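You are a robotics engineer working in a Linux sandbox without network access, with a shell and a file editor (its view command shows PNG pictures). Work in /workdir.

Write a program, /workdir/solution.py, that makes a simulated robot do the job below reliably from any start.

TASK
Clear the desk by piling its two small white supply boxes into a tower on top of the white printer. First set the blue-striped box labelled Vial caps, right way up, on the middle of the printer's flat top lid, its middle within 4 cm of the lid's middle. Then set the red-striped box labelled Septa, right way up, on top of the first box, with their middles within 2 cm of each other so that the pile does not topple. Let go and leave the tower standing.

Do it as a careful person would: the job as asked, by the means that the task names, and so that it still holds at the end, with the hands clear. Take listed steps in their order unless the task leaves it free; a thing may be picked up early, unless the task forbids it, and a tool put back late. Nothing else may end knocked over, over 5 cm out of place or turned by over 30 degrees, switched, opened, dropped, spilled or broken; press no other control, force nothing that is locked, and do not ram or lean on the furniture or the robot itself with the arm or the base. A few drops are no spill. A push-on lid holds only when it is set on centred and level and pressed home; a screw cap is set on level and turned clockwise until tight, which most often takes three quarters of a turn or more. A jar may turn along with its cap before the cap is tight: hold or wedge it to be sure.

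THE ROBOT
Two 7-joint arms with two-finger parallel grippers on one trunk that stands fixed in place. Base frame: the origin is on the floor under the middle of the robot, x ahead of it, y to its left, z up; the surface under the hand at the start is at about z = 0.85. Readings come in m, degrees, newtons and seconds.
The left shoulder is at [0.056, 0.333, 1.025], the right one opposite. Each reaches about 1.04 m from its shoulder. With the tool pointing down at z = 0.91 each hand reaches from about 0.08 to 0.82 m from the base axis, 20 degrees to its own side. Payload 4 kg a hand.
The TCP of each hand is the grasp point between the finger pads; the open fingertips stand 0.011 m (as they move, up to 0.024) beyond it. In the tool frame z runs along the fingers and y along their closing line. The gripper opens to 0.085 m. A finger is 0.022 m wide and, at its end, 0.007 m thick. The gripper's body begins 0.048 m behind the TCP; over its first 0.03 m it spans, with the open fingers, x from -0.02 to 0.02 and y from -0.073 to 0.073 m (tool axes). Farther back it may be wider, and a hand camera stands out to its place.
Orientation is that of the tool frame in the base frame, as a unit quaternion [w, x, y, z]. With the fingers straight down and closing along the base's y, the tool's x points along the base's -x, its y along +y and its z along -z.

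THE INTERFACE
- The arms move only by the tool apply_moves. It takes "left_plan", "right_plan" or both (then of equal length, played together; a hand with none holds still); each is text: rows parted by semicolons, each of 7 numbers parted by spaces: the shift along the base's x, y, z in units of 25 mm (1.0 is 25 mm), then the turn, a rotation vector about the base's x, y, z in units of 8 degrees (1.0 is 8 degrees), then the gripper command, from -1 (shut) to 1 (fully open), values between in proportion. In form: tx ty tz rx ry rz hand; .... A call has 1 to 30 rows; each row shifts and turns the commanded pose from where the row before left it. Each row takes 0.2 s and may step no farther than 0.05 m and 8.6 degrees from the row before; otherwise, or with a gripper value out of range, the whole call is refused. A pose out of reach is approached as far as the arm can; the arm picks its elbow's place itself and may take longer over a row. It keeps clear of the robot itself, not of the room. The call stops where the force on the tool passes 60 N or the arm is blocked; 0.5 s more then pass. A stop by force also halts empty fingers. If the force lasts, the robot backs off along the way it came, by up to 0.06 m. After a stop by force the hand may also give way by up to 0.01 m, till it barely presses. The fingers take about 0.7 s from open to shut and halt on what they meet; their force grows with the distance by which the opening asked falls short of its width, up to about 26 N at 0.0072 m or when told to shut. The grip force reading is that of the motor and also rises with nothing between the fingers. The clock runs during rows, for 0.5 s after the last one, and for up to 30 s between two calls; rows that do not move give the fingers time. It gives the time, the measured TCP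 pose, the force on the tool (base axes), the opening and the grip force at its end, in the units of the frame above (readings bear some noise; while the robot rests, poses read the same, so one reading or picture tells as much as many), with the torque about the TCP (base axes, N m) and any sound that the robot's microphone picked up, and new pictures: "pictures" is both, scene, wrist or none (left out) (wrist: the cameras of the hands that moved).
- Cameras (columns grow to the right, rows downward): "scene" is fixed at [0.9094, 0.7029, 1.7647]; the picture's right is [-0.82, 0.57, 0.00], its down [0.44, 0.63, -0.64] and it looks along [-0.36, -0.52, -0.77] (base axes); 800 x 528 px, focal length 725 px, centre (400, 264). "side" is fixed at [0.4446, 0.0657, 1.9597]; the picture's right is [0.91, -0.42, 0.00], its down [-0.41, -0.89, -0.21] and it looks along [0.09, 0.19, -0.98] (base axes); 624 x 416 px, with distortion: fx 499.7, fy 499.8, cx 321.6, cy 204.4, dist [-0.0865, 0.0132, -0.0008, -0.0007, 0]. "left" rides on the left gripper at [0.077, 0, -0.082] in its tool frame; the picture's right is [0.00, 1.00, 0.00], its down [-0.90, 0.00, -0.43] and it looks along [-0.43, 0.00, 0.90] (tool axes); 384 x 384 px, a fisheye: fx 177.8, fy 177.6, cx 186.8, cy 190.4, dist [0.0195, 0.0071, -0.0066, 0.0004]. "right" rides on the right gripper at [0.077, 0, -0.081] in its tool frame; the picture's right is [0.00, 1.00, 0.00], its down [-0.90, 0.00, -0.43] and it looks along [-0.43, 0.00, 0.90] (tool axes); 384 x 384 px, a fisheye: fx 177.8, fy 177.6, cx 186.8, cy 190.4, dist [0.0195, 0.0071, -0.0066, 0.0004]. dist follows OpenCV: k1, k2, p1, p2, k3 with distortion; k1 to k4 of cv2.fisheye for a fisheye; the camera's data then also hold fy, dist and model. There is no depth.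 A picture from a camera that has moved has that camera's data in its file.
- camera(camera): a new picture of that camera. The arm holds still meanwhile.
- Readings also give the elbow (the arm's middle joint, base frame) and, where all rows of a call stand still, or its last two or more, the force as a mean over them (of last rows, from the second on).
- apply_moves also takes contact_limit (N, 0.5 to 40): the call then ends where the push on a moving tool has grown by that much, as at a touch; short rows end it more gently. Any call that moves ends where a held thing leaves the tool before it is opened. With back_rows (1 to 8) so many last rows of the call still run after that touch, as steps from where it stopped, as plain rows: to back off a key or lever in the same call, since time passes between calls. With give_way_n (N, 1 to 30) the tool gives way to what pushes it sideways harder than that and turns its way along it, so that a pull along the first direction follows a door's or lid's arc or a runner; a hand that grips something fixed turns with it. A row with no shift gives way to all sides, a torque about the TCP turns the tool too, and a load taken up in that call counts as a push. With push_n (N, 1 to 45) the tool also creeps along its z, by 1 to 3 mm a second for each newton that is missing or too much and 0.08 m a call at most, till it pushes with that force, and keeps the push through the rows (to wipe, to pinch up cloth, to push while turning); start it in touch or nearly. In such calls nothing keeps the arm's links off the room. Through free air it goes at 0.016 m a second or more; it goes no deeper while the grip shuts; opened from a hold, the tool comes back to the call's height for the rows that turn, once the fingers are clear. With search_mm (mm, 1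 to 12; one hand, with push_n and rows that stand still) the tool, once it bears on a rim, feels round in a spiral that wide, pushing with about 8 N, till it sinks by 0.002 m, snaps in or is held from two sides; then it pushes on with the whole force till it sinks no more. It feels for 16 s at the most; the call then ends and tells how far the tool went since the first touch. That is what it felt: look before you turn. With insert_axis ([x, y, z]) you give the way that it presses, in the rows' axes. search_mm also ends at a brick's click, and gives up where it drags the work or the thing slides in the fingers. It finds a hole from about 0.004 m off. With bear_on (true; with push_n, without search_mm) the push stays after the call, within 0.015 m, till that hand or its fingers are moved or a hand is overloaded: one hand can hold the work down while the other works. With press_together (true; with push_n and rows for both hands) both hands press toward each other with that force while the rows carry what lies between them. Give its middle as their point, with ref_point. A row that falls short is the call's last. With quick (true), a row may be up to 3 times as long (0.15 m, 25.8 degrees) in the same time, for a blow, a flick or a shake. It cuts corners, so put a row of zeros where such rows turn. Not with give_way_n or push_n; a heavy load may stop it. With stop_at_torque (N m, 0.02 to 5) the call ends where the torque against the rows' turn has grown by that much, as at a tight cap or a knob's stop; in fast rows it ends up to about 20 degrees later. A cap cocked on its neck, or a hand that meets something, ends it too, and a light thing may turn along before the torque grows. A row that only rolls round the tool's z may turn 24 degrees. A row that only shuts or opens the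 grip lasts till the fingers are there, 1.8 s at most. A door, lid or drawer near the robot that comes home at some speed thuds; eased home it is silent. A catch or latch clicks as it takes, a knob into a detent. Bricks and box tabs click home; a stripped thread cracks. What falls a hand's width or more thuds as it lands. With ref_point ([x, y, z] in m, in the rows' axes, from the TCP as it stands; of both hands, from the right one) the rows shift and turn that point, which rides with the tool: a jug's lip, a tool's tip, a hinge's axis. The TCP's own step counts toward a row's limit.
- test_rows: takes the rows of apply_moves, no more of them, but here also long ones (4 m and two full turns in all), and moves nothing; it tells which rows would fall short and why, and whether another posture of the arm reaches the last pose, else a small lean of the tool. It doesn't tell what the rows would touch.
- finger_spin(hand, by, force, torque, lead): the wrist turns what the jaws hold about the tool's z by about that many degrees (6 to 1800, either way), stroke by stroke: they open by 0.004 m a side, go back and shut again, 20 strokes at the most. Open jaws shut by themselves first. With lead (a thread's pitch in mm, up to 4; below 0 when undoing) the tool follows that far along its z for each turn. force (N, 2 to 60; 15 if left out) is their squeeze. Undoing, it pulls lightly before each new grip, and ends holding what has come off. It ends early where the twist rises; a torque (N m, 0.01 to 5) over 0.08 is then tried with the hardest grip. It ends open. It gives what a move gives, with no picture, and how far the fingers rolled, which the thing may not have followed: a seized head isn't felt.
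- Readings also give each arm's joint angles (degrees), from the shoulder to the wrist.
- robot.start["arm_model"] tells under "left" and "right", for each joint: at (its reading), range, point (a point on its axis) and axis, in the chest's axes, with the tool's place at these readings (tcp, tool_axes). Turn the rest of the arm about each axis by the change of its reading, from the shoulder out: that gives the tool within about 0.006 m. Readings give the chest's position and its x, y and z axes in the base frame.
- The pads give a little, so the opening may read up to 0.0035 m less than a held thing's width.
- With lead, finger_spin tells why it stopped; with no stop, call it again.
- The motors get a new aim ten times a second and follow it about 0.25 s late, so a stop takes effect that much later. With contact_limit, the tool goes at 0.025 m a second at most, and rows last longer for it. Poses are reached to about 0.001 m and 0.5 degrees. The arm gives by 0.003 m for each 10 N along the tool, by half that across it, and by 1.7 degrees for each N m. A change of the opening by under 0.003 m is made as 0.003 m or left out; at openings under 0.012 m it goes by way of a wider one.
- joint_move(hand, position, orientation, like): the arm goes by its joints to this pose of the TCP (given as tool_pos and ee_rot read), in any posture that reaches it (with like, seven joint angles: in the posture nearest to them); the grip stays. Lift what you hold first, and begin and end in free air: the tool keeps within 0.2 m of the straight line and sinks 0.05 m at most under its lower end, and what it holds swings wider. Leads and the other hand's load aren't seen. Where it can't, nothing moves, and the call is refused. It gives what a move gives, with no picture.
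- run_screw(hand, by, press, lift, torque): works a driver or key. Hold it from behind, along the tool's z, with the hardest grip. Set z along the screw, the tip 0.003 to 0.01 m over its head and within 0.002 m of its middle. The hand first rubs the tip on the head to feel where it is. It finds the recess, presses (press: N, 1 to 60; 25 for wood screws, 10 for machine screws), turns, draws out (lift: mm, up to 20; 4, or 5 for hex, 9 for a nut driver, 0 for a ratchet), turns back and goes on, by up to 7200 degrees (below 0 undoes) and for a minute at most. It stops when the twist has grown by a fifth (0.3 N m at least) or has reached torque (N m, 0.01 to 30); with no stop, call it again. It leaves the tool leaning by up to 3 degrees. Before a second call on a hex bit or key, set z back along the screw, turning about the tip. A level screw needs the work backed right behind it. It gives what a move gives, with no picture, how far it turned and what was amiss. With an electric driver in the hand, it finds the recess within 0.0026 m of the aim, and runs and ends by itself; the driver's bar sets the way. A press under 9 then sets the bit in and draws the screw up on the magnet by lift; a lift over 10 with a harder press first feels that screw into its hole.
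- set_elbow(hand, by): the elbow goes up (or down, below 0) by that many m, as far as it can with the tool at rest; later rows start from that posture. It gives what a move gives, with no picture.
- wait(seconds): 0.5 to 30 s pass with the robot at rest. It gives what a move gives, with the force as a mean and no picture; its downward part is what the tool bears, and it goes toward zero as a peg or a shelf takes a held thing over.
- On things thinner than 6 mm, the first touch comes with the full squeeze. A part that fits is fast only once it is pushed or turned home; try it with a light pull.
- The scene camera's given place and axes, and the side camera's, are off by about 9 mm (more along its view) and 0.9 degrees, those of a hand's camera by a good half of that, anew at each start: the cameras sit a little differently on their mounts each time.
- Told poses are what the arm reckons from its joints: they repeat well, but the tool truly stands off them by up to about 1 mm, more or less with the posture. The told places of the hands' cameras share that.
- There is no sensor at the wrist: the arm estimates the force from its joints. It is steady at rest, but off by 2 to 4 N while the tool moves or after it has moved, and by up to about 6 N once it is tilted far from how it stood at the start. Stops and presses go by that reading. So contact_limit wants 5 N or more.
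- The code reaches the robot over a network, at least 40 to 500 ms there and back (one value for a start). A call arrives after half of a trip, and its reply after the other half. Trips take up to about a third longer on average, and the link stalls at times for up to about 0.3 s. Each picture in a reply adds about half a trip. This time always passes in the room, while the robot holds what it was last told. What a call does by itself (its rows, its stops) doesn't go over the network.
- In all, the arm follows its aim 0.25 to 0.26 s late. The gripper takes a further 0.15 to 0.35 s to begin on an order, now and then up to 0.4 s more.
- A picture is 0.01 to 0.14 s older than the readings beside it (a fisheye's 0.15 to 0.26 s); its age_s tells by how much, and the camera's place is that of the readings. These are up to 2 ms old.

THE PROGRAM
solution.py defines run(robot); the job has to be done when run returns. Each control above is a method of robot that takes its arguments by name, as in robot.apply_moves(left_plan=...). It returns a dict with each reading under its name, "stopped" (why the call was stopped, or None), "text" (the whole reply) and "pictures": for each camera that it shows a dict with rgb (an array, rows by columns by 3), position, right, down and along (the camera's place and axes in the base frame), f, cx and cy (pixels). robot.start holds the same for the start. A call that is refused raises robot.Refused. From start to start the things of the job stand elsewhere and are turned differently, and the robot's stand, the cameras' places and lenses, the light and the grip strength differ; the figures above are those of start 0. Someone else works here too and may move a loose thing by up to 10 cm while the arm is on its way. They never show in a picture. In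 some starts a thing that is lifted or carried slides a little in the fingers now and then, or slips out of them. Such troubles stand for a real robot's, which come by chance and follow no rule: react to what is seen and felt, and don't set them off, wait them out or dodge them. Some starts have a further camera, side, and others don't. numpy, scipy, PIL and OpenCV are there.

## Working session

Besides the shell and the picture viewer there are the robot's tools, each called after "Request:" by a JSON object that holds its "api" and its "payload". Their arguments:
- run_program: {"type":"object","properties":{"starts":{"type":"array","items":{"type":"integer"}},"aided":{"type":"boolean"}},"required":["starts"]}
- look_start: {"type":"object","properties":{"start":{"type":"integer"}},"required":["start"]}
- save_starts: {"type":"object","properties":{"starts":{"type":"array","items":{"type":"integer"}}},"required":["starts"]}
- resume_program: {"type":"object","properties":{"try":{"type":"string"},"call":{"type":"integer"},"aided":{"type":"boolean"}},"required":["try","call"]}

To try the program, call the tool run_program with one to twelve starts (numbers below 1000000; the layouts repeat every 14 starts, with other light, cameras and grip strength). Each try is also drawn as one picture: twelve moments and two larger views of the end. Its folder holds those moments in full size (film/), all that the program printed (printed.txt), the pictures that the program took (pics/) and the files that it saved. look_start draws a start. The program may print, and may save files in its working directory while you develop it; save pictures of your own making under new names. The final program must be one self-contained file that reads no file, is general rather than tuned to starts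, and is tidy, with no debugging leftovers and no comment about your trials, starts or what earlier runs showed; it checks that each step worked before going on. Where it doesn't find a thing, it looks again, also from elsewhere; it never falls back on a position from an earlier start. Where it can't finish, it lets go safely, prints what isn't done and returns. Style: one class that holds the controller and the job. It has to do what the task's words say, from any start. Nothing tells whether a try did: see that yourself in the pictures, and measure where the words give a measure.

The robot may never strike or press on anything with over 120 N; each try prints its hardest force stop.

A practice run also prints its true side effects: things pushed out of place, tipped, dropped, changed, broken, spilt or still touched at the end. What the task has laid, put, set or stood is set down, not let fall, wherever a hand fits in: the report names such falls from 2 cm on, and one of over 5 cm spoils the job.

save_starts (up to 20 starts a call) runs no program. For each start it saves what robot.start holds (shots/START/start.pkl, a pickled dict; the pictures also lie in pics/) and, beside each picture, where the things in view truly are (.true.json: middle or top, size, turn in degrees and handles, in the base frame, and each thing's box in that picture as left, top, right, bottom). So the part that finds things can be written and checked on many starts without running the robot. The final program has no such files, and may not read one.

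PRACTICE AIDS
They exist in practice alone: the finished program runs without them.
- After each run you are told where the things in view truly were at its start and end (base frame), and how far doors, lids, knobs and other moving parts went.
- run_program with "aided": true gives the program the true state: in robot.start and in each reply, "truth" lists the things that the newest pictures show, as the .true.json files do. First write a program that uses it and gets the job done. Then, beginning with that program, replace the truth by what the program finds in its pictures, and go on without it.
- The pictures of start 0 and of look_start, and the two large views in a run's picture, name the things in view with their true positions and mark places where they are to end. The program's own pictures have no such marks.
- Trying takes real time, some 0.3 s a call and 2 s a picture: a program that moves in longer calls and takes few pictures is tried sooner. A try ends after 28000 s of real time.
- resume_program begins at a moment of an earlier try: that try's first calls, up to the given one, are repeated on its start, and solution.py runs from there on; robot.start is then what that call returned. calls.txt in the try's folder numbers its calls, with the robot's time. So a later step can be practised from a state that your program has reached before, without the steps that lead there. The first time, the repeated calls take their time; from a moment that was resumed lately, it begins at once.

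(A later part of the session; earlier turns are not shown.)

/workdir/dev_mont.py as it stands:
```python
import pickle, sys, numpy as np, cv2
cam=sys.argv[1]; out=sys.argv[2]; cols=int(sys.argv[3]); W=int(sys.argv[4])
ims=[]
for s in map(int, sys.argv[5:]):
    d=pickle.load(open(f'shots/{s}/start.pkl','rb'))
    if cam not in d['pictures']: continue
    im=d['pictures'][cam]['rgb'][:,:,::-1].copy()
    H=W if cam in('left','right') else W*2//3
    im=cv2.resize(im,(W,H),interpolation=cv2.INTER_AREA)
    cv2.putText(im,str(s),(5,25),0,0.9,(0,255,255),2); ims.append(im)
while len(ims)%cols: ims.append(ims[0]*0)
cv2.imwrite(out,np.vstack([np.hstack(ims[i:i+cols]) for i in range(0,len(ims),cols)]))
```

View /workdir/view/scene_a.png

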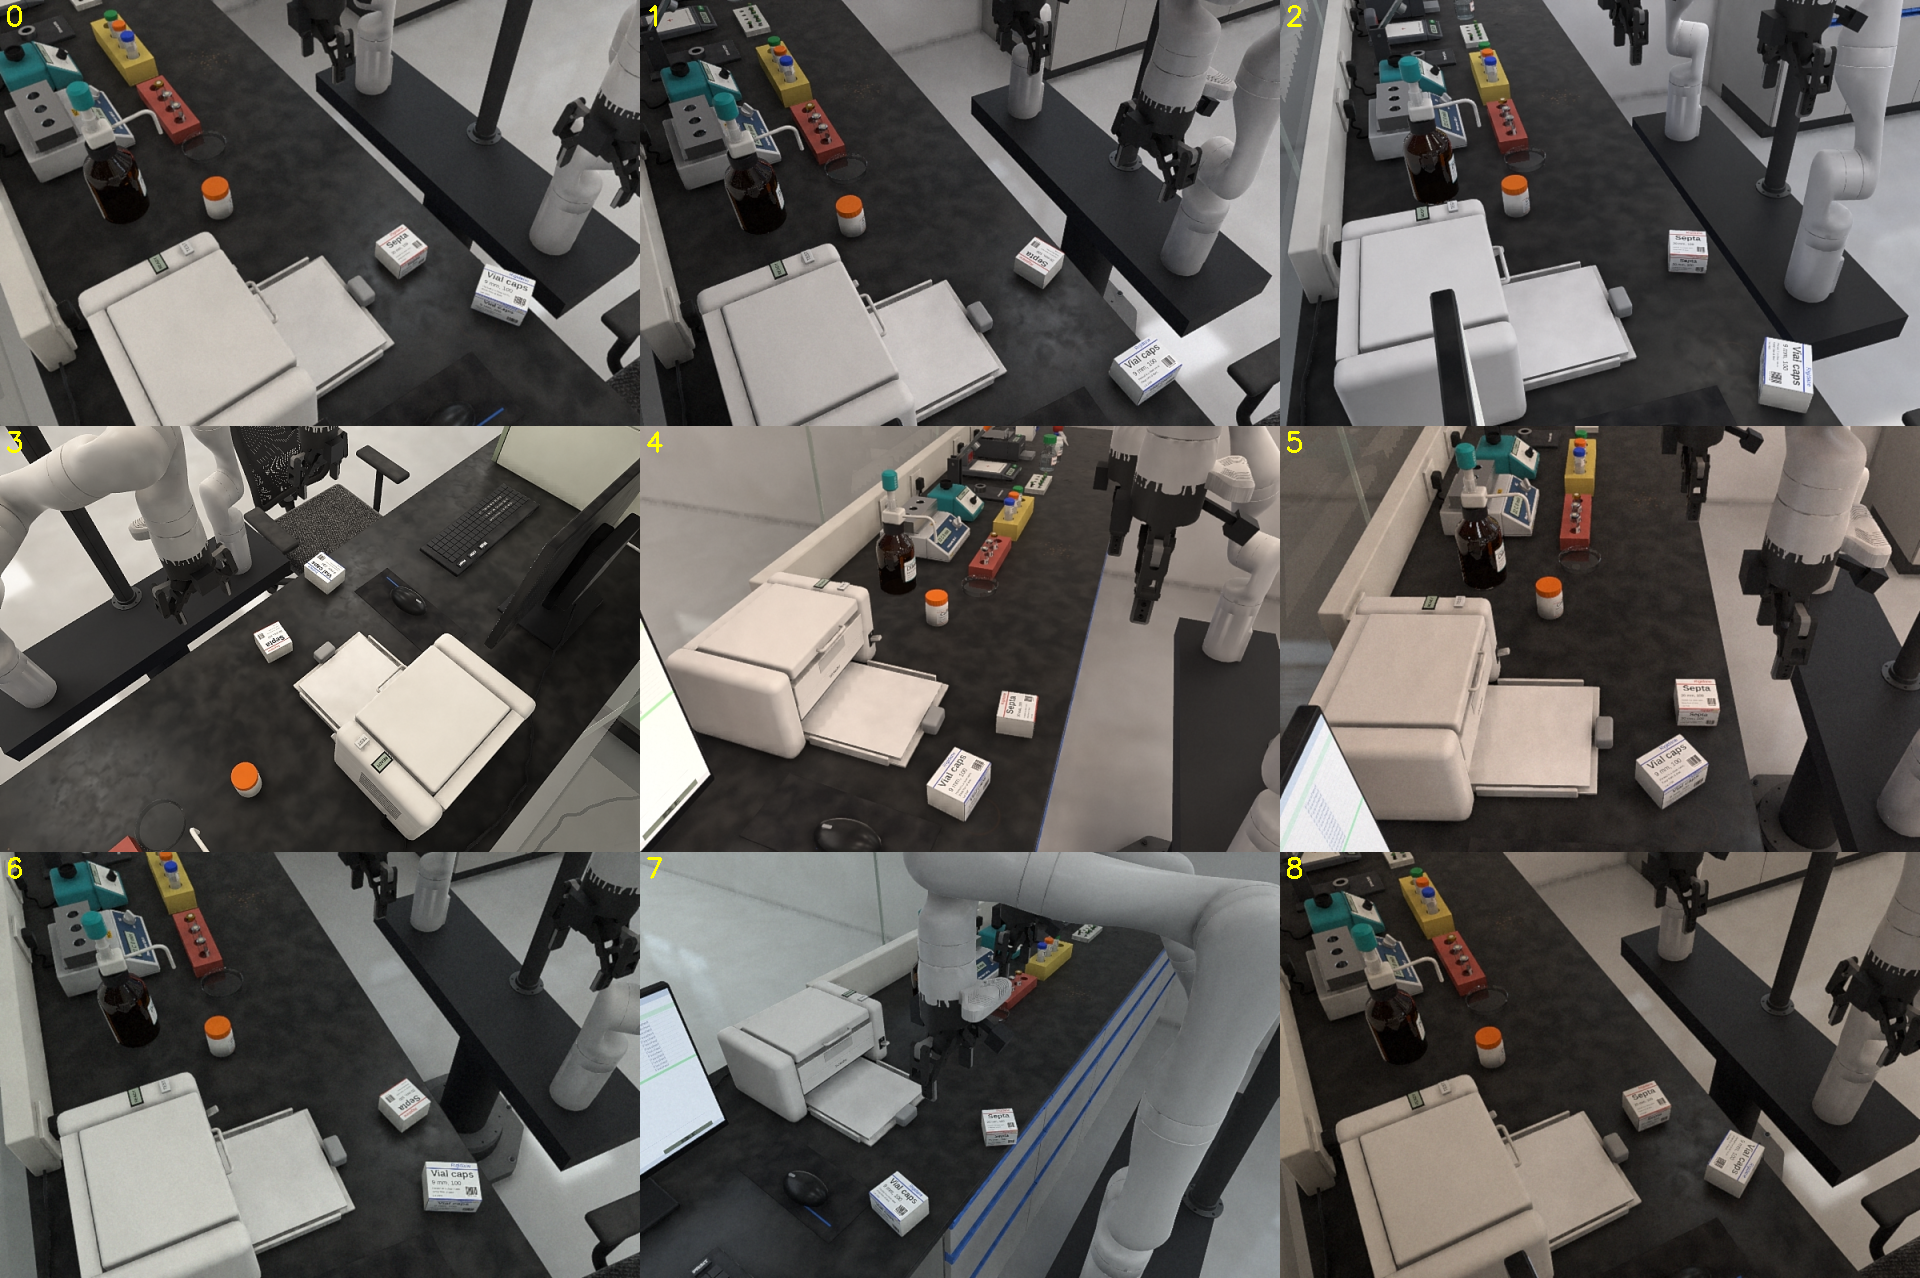

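View /workdir/view/scene_b.png

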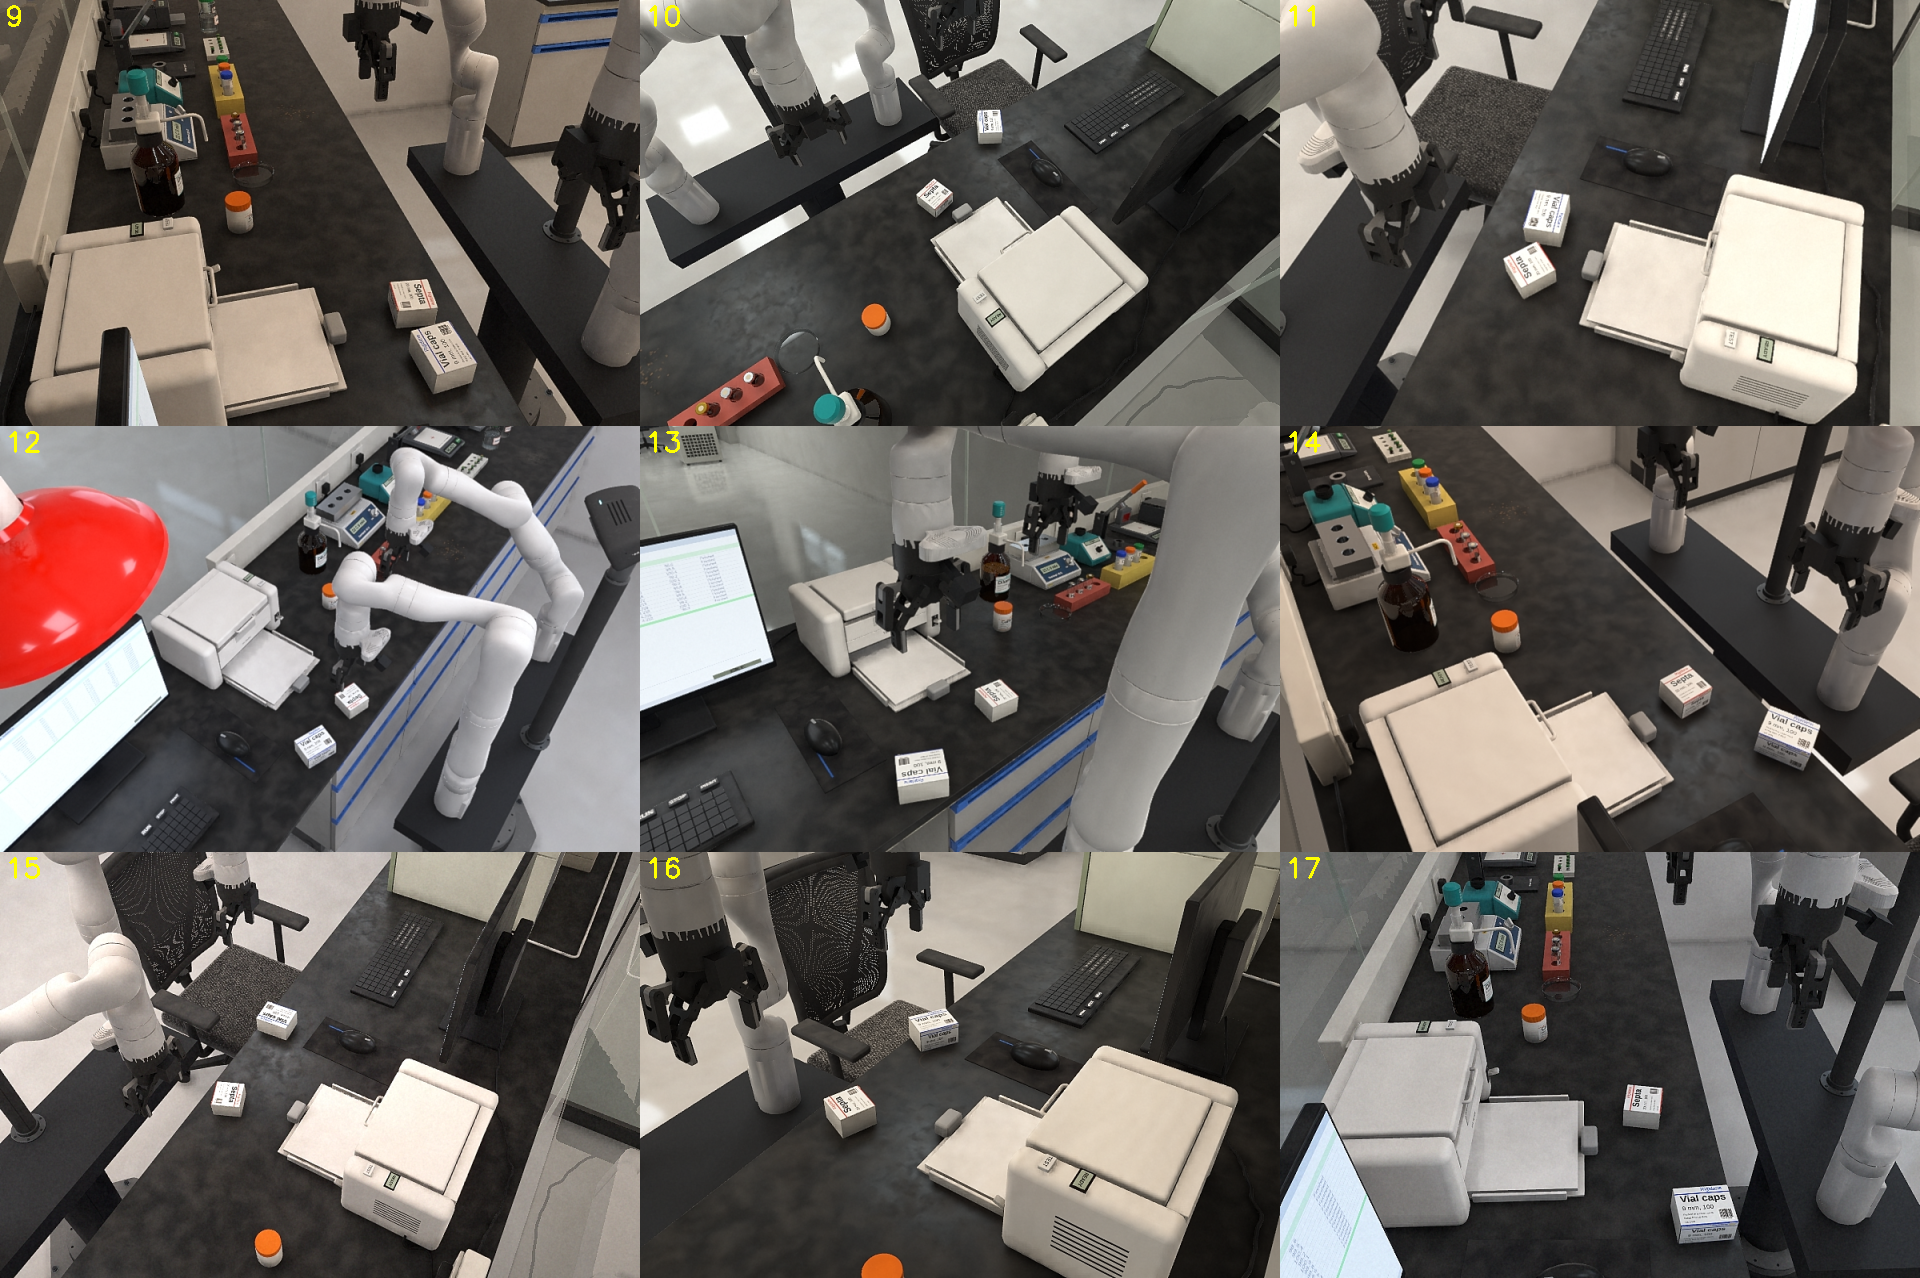

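```bash
cd /workdir; python3 dev_mont.py side view/side_a.png 4 480 $(seq 0 15);python3 dev_mont.py left view/left_a.png 5 384 $(seq 0 14); python3 dev_mont.py right view/right_a.png 5 384 $(seq 0 14)
```

```text
(no output)
```

View /workdir/view/side_a.png

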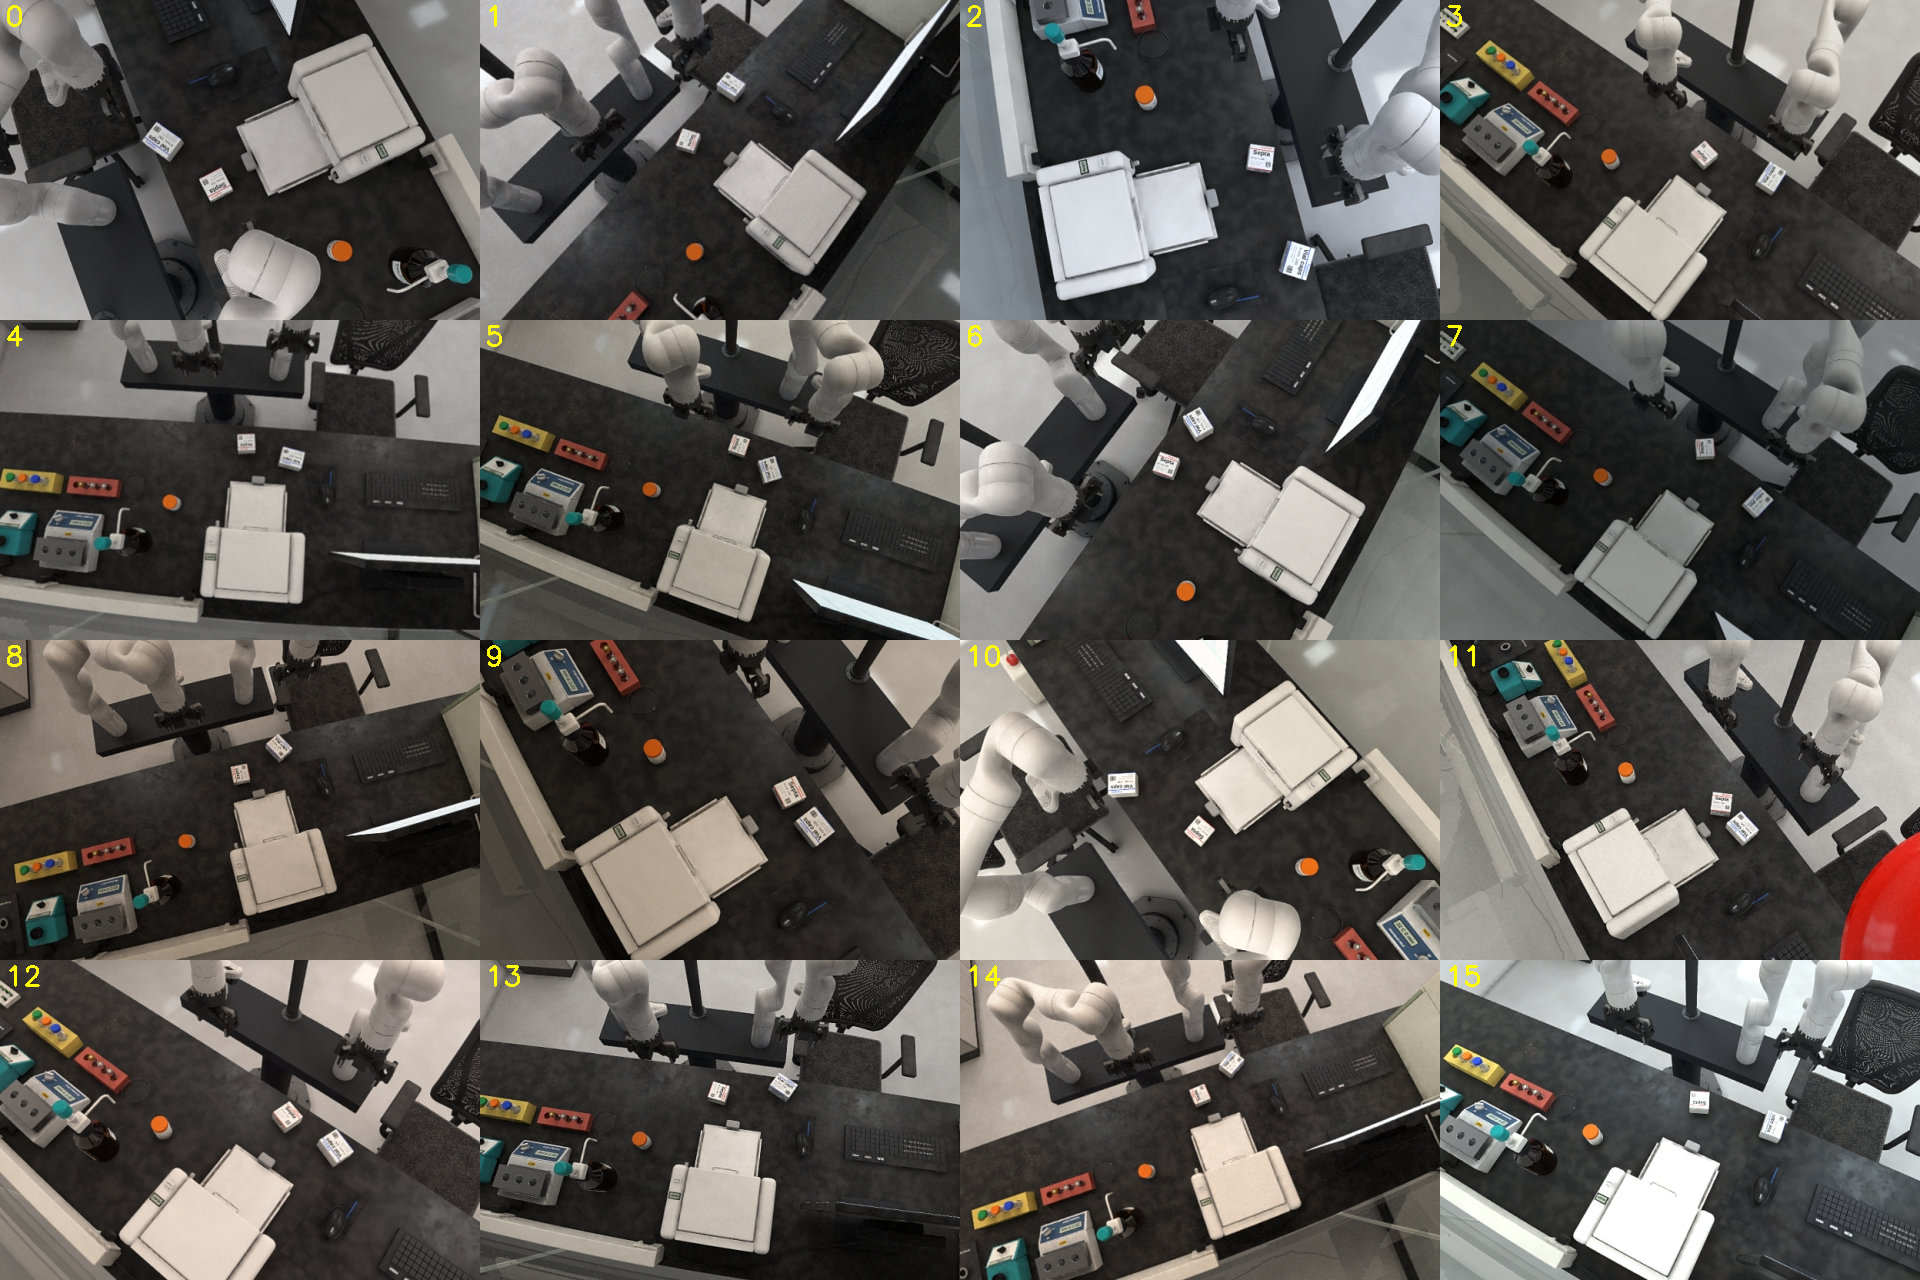

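View /workdir/view/left_a.png

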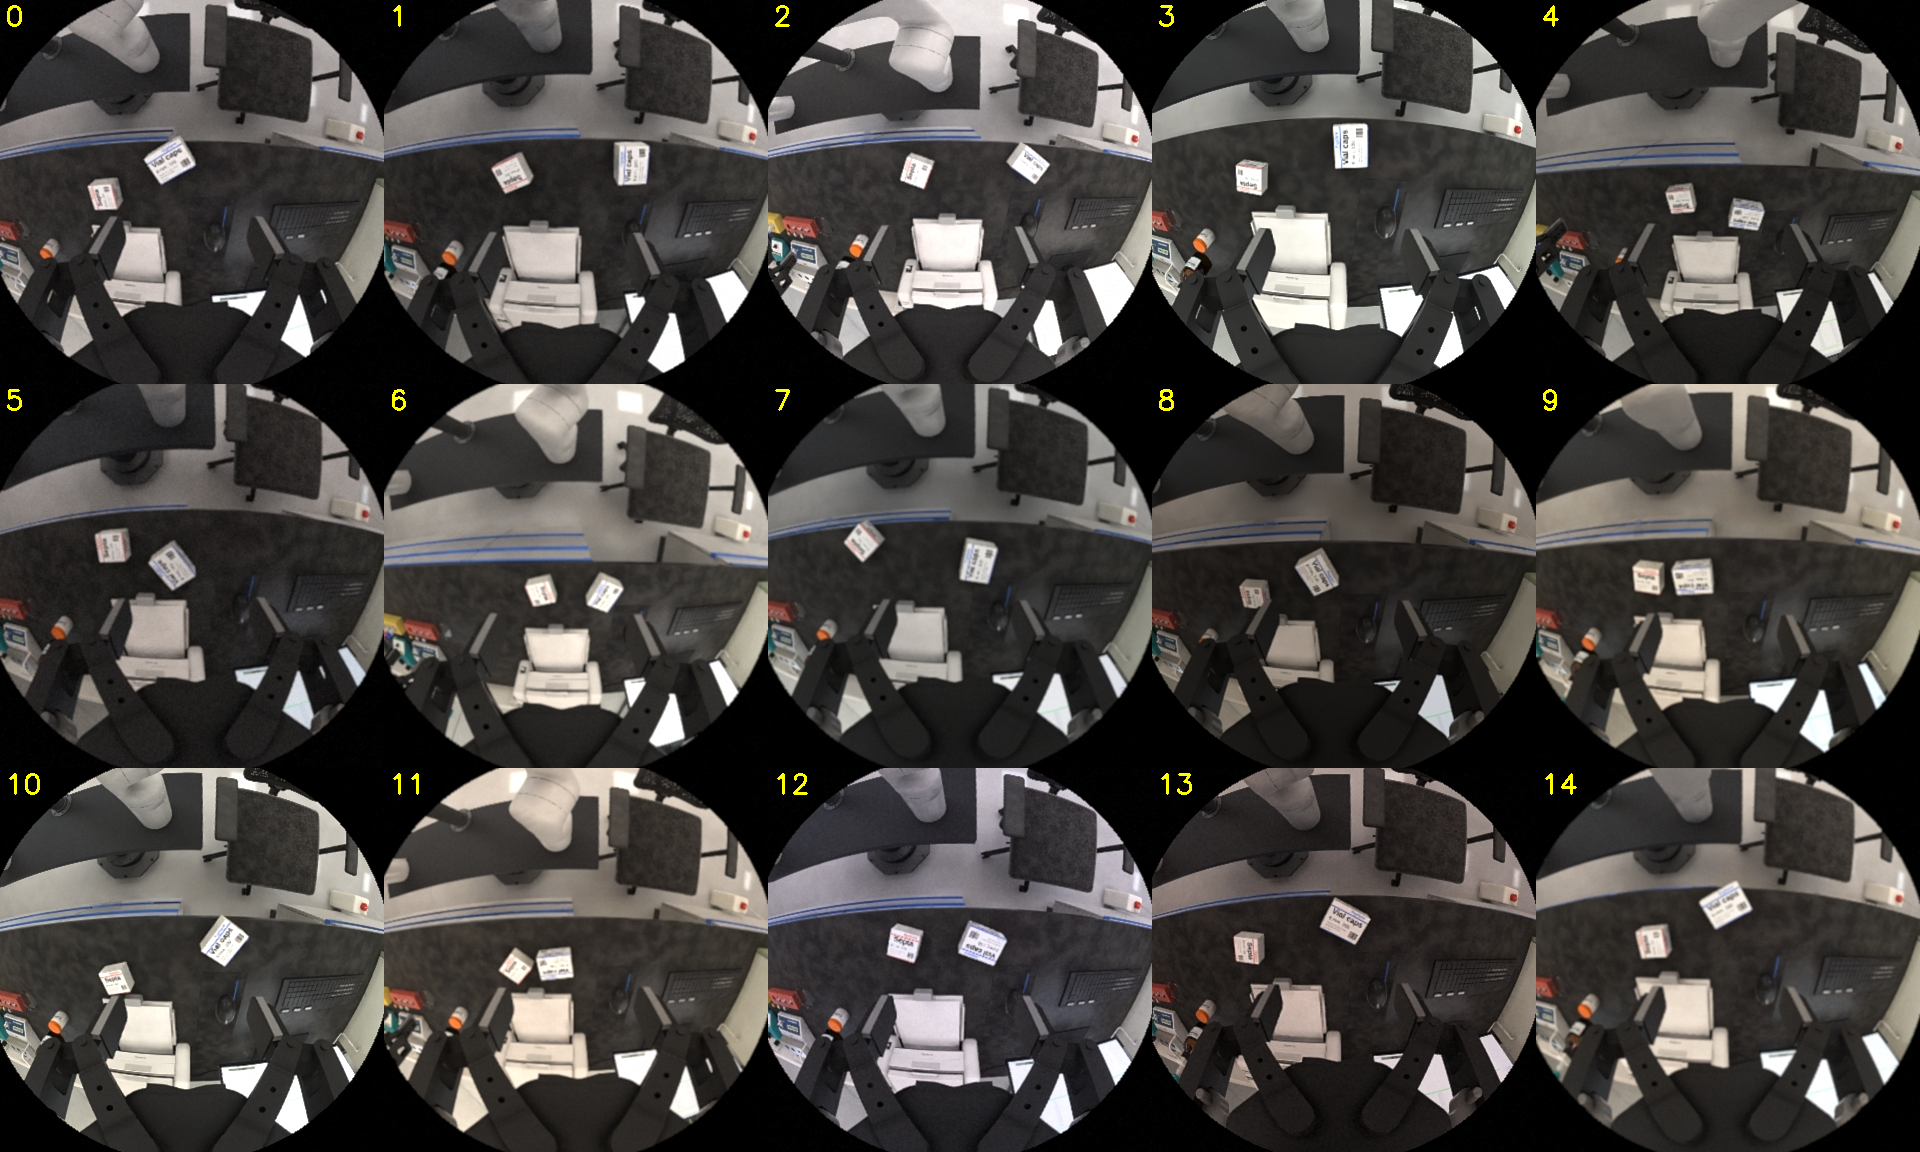

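```bash
cd /workdir; cat > dev_lib.py <<'E'
import pickle, json, glob, numpy as np, cv2
from scipy.spatial.transform import Rotation as Rot
def load(s):
    d=pickle.load(open(f'shots/{s}/start.pkl','rb'))
    T={}
    for f in glob.glob(f'shots/{s}/pics/*.true.json'):
        for t in json.load(open(f))['things']: T[t['name']]=t
    return d,T
def project(p,P):
    R=np.array([p['right'],p['down'],p['along']]); c=(P-np.array(p['position']))@R.T
    x,y,z=c[...,0],c[...,1],c[...,2]
    if p.get('model')=='fisheye':
        r=np.hypot(x,y)+1e-12; t=np.arctan2(r,z); k=p['dist']; t2=t*t
        s=t*(1+t2*(k[0]+t2*(k[1]+t2*(k[2]+t2*k[3]))))/r; u,v=x*s,y*s
    else:
        u,v=x/z,y/z
        if 'dist' in p:
            k1,k2,p1,p2,k3=p['dist']; r2=u*u+v*v; g=1+r2*(k1+r2*(k2+r2*k3))
            u,v=u*g+2*p1*u*v+p2*(r2+2*u*u), v*g+p1*(r2+2*v*v)+2*p2*u*v
    return np.stack([p['cx']+p['f']*u,p['cy']+p.get('fy',p['f'])*v],-1)
def ortho(p,c,z,half,res,yaw=0):
    n=int(2*half/res); a=(np.arange(n)-(n-1)/2)*res
    X,Y=np.meshgrid(a,-a); cs,sn=np.cos(yaw),np.sin(yaw)
    P=np.stack([c[0]+cs*X-sn*Y,c[1]+sn*X+cs*Y,X*0+z],-1)
    uv=project(p,P).astype(np.float32)
    return cv2.remap(p['rgb'],uv[...,0],uv[...,1],cv2.INTER_CUBIC)
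E
cat > t1.py <<'E'
from dev_lib import *
ims=[]
for s,cam in [(0,'side'),(2,'side'),(3,'scene'),(11,'scene'),(4,'side'),(10,'scene')]:
    d,T=load(s); c=T['printer top']['top']
    im=ortho(d['pictures'][cam],(c[0]-0.08,c[1]),c[2],0.3,0.001)[:,:,::-1].copy()
    cv2.drawMarker(im,(380,300),(0,0,255)); cv2.rectangle(im,(380-110,150),(380+110,450),(0,255,0))
    ims.append(im)
cv2.imwrite('view/t1.png',np.vstack([np.hstack(ims[:3]),np.hstack(ims[3:])]))
ims=[]
for n in ['vial cap box','septa box']:
  row=[]
  for s,cam in [(0,'scene'),(2,'scene'),(1,'scene'),(11,'scene'),(3,'left'),(0,'left')]:
    d,T=load(s); t=T[n]
    row.append(ortho(d['pictures'][cam],t['centre'],t['foot_top_z'][1],0.08,0.0005,np.radians(t['yaw']))[:,:,::-1])
  ims.append(np.hstack(row))
cv2.imwrite('view/t2.png',np.vstack(ims))
E
python3 t1.py
```

```text
(no output)
```

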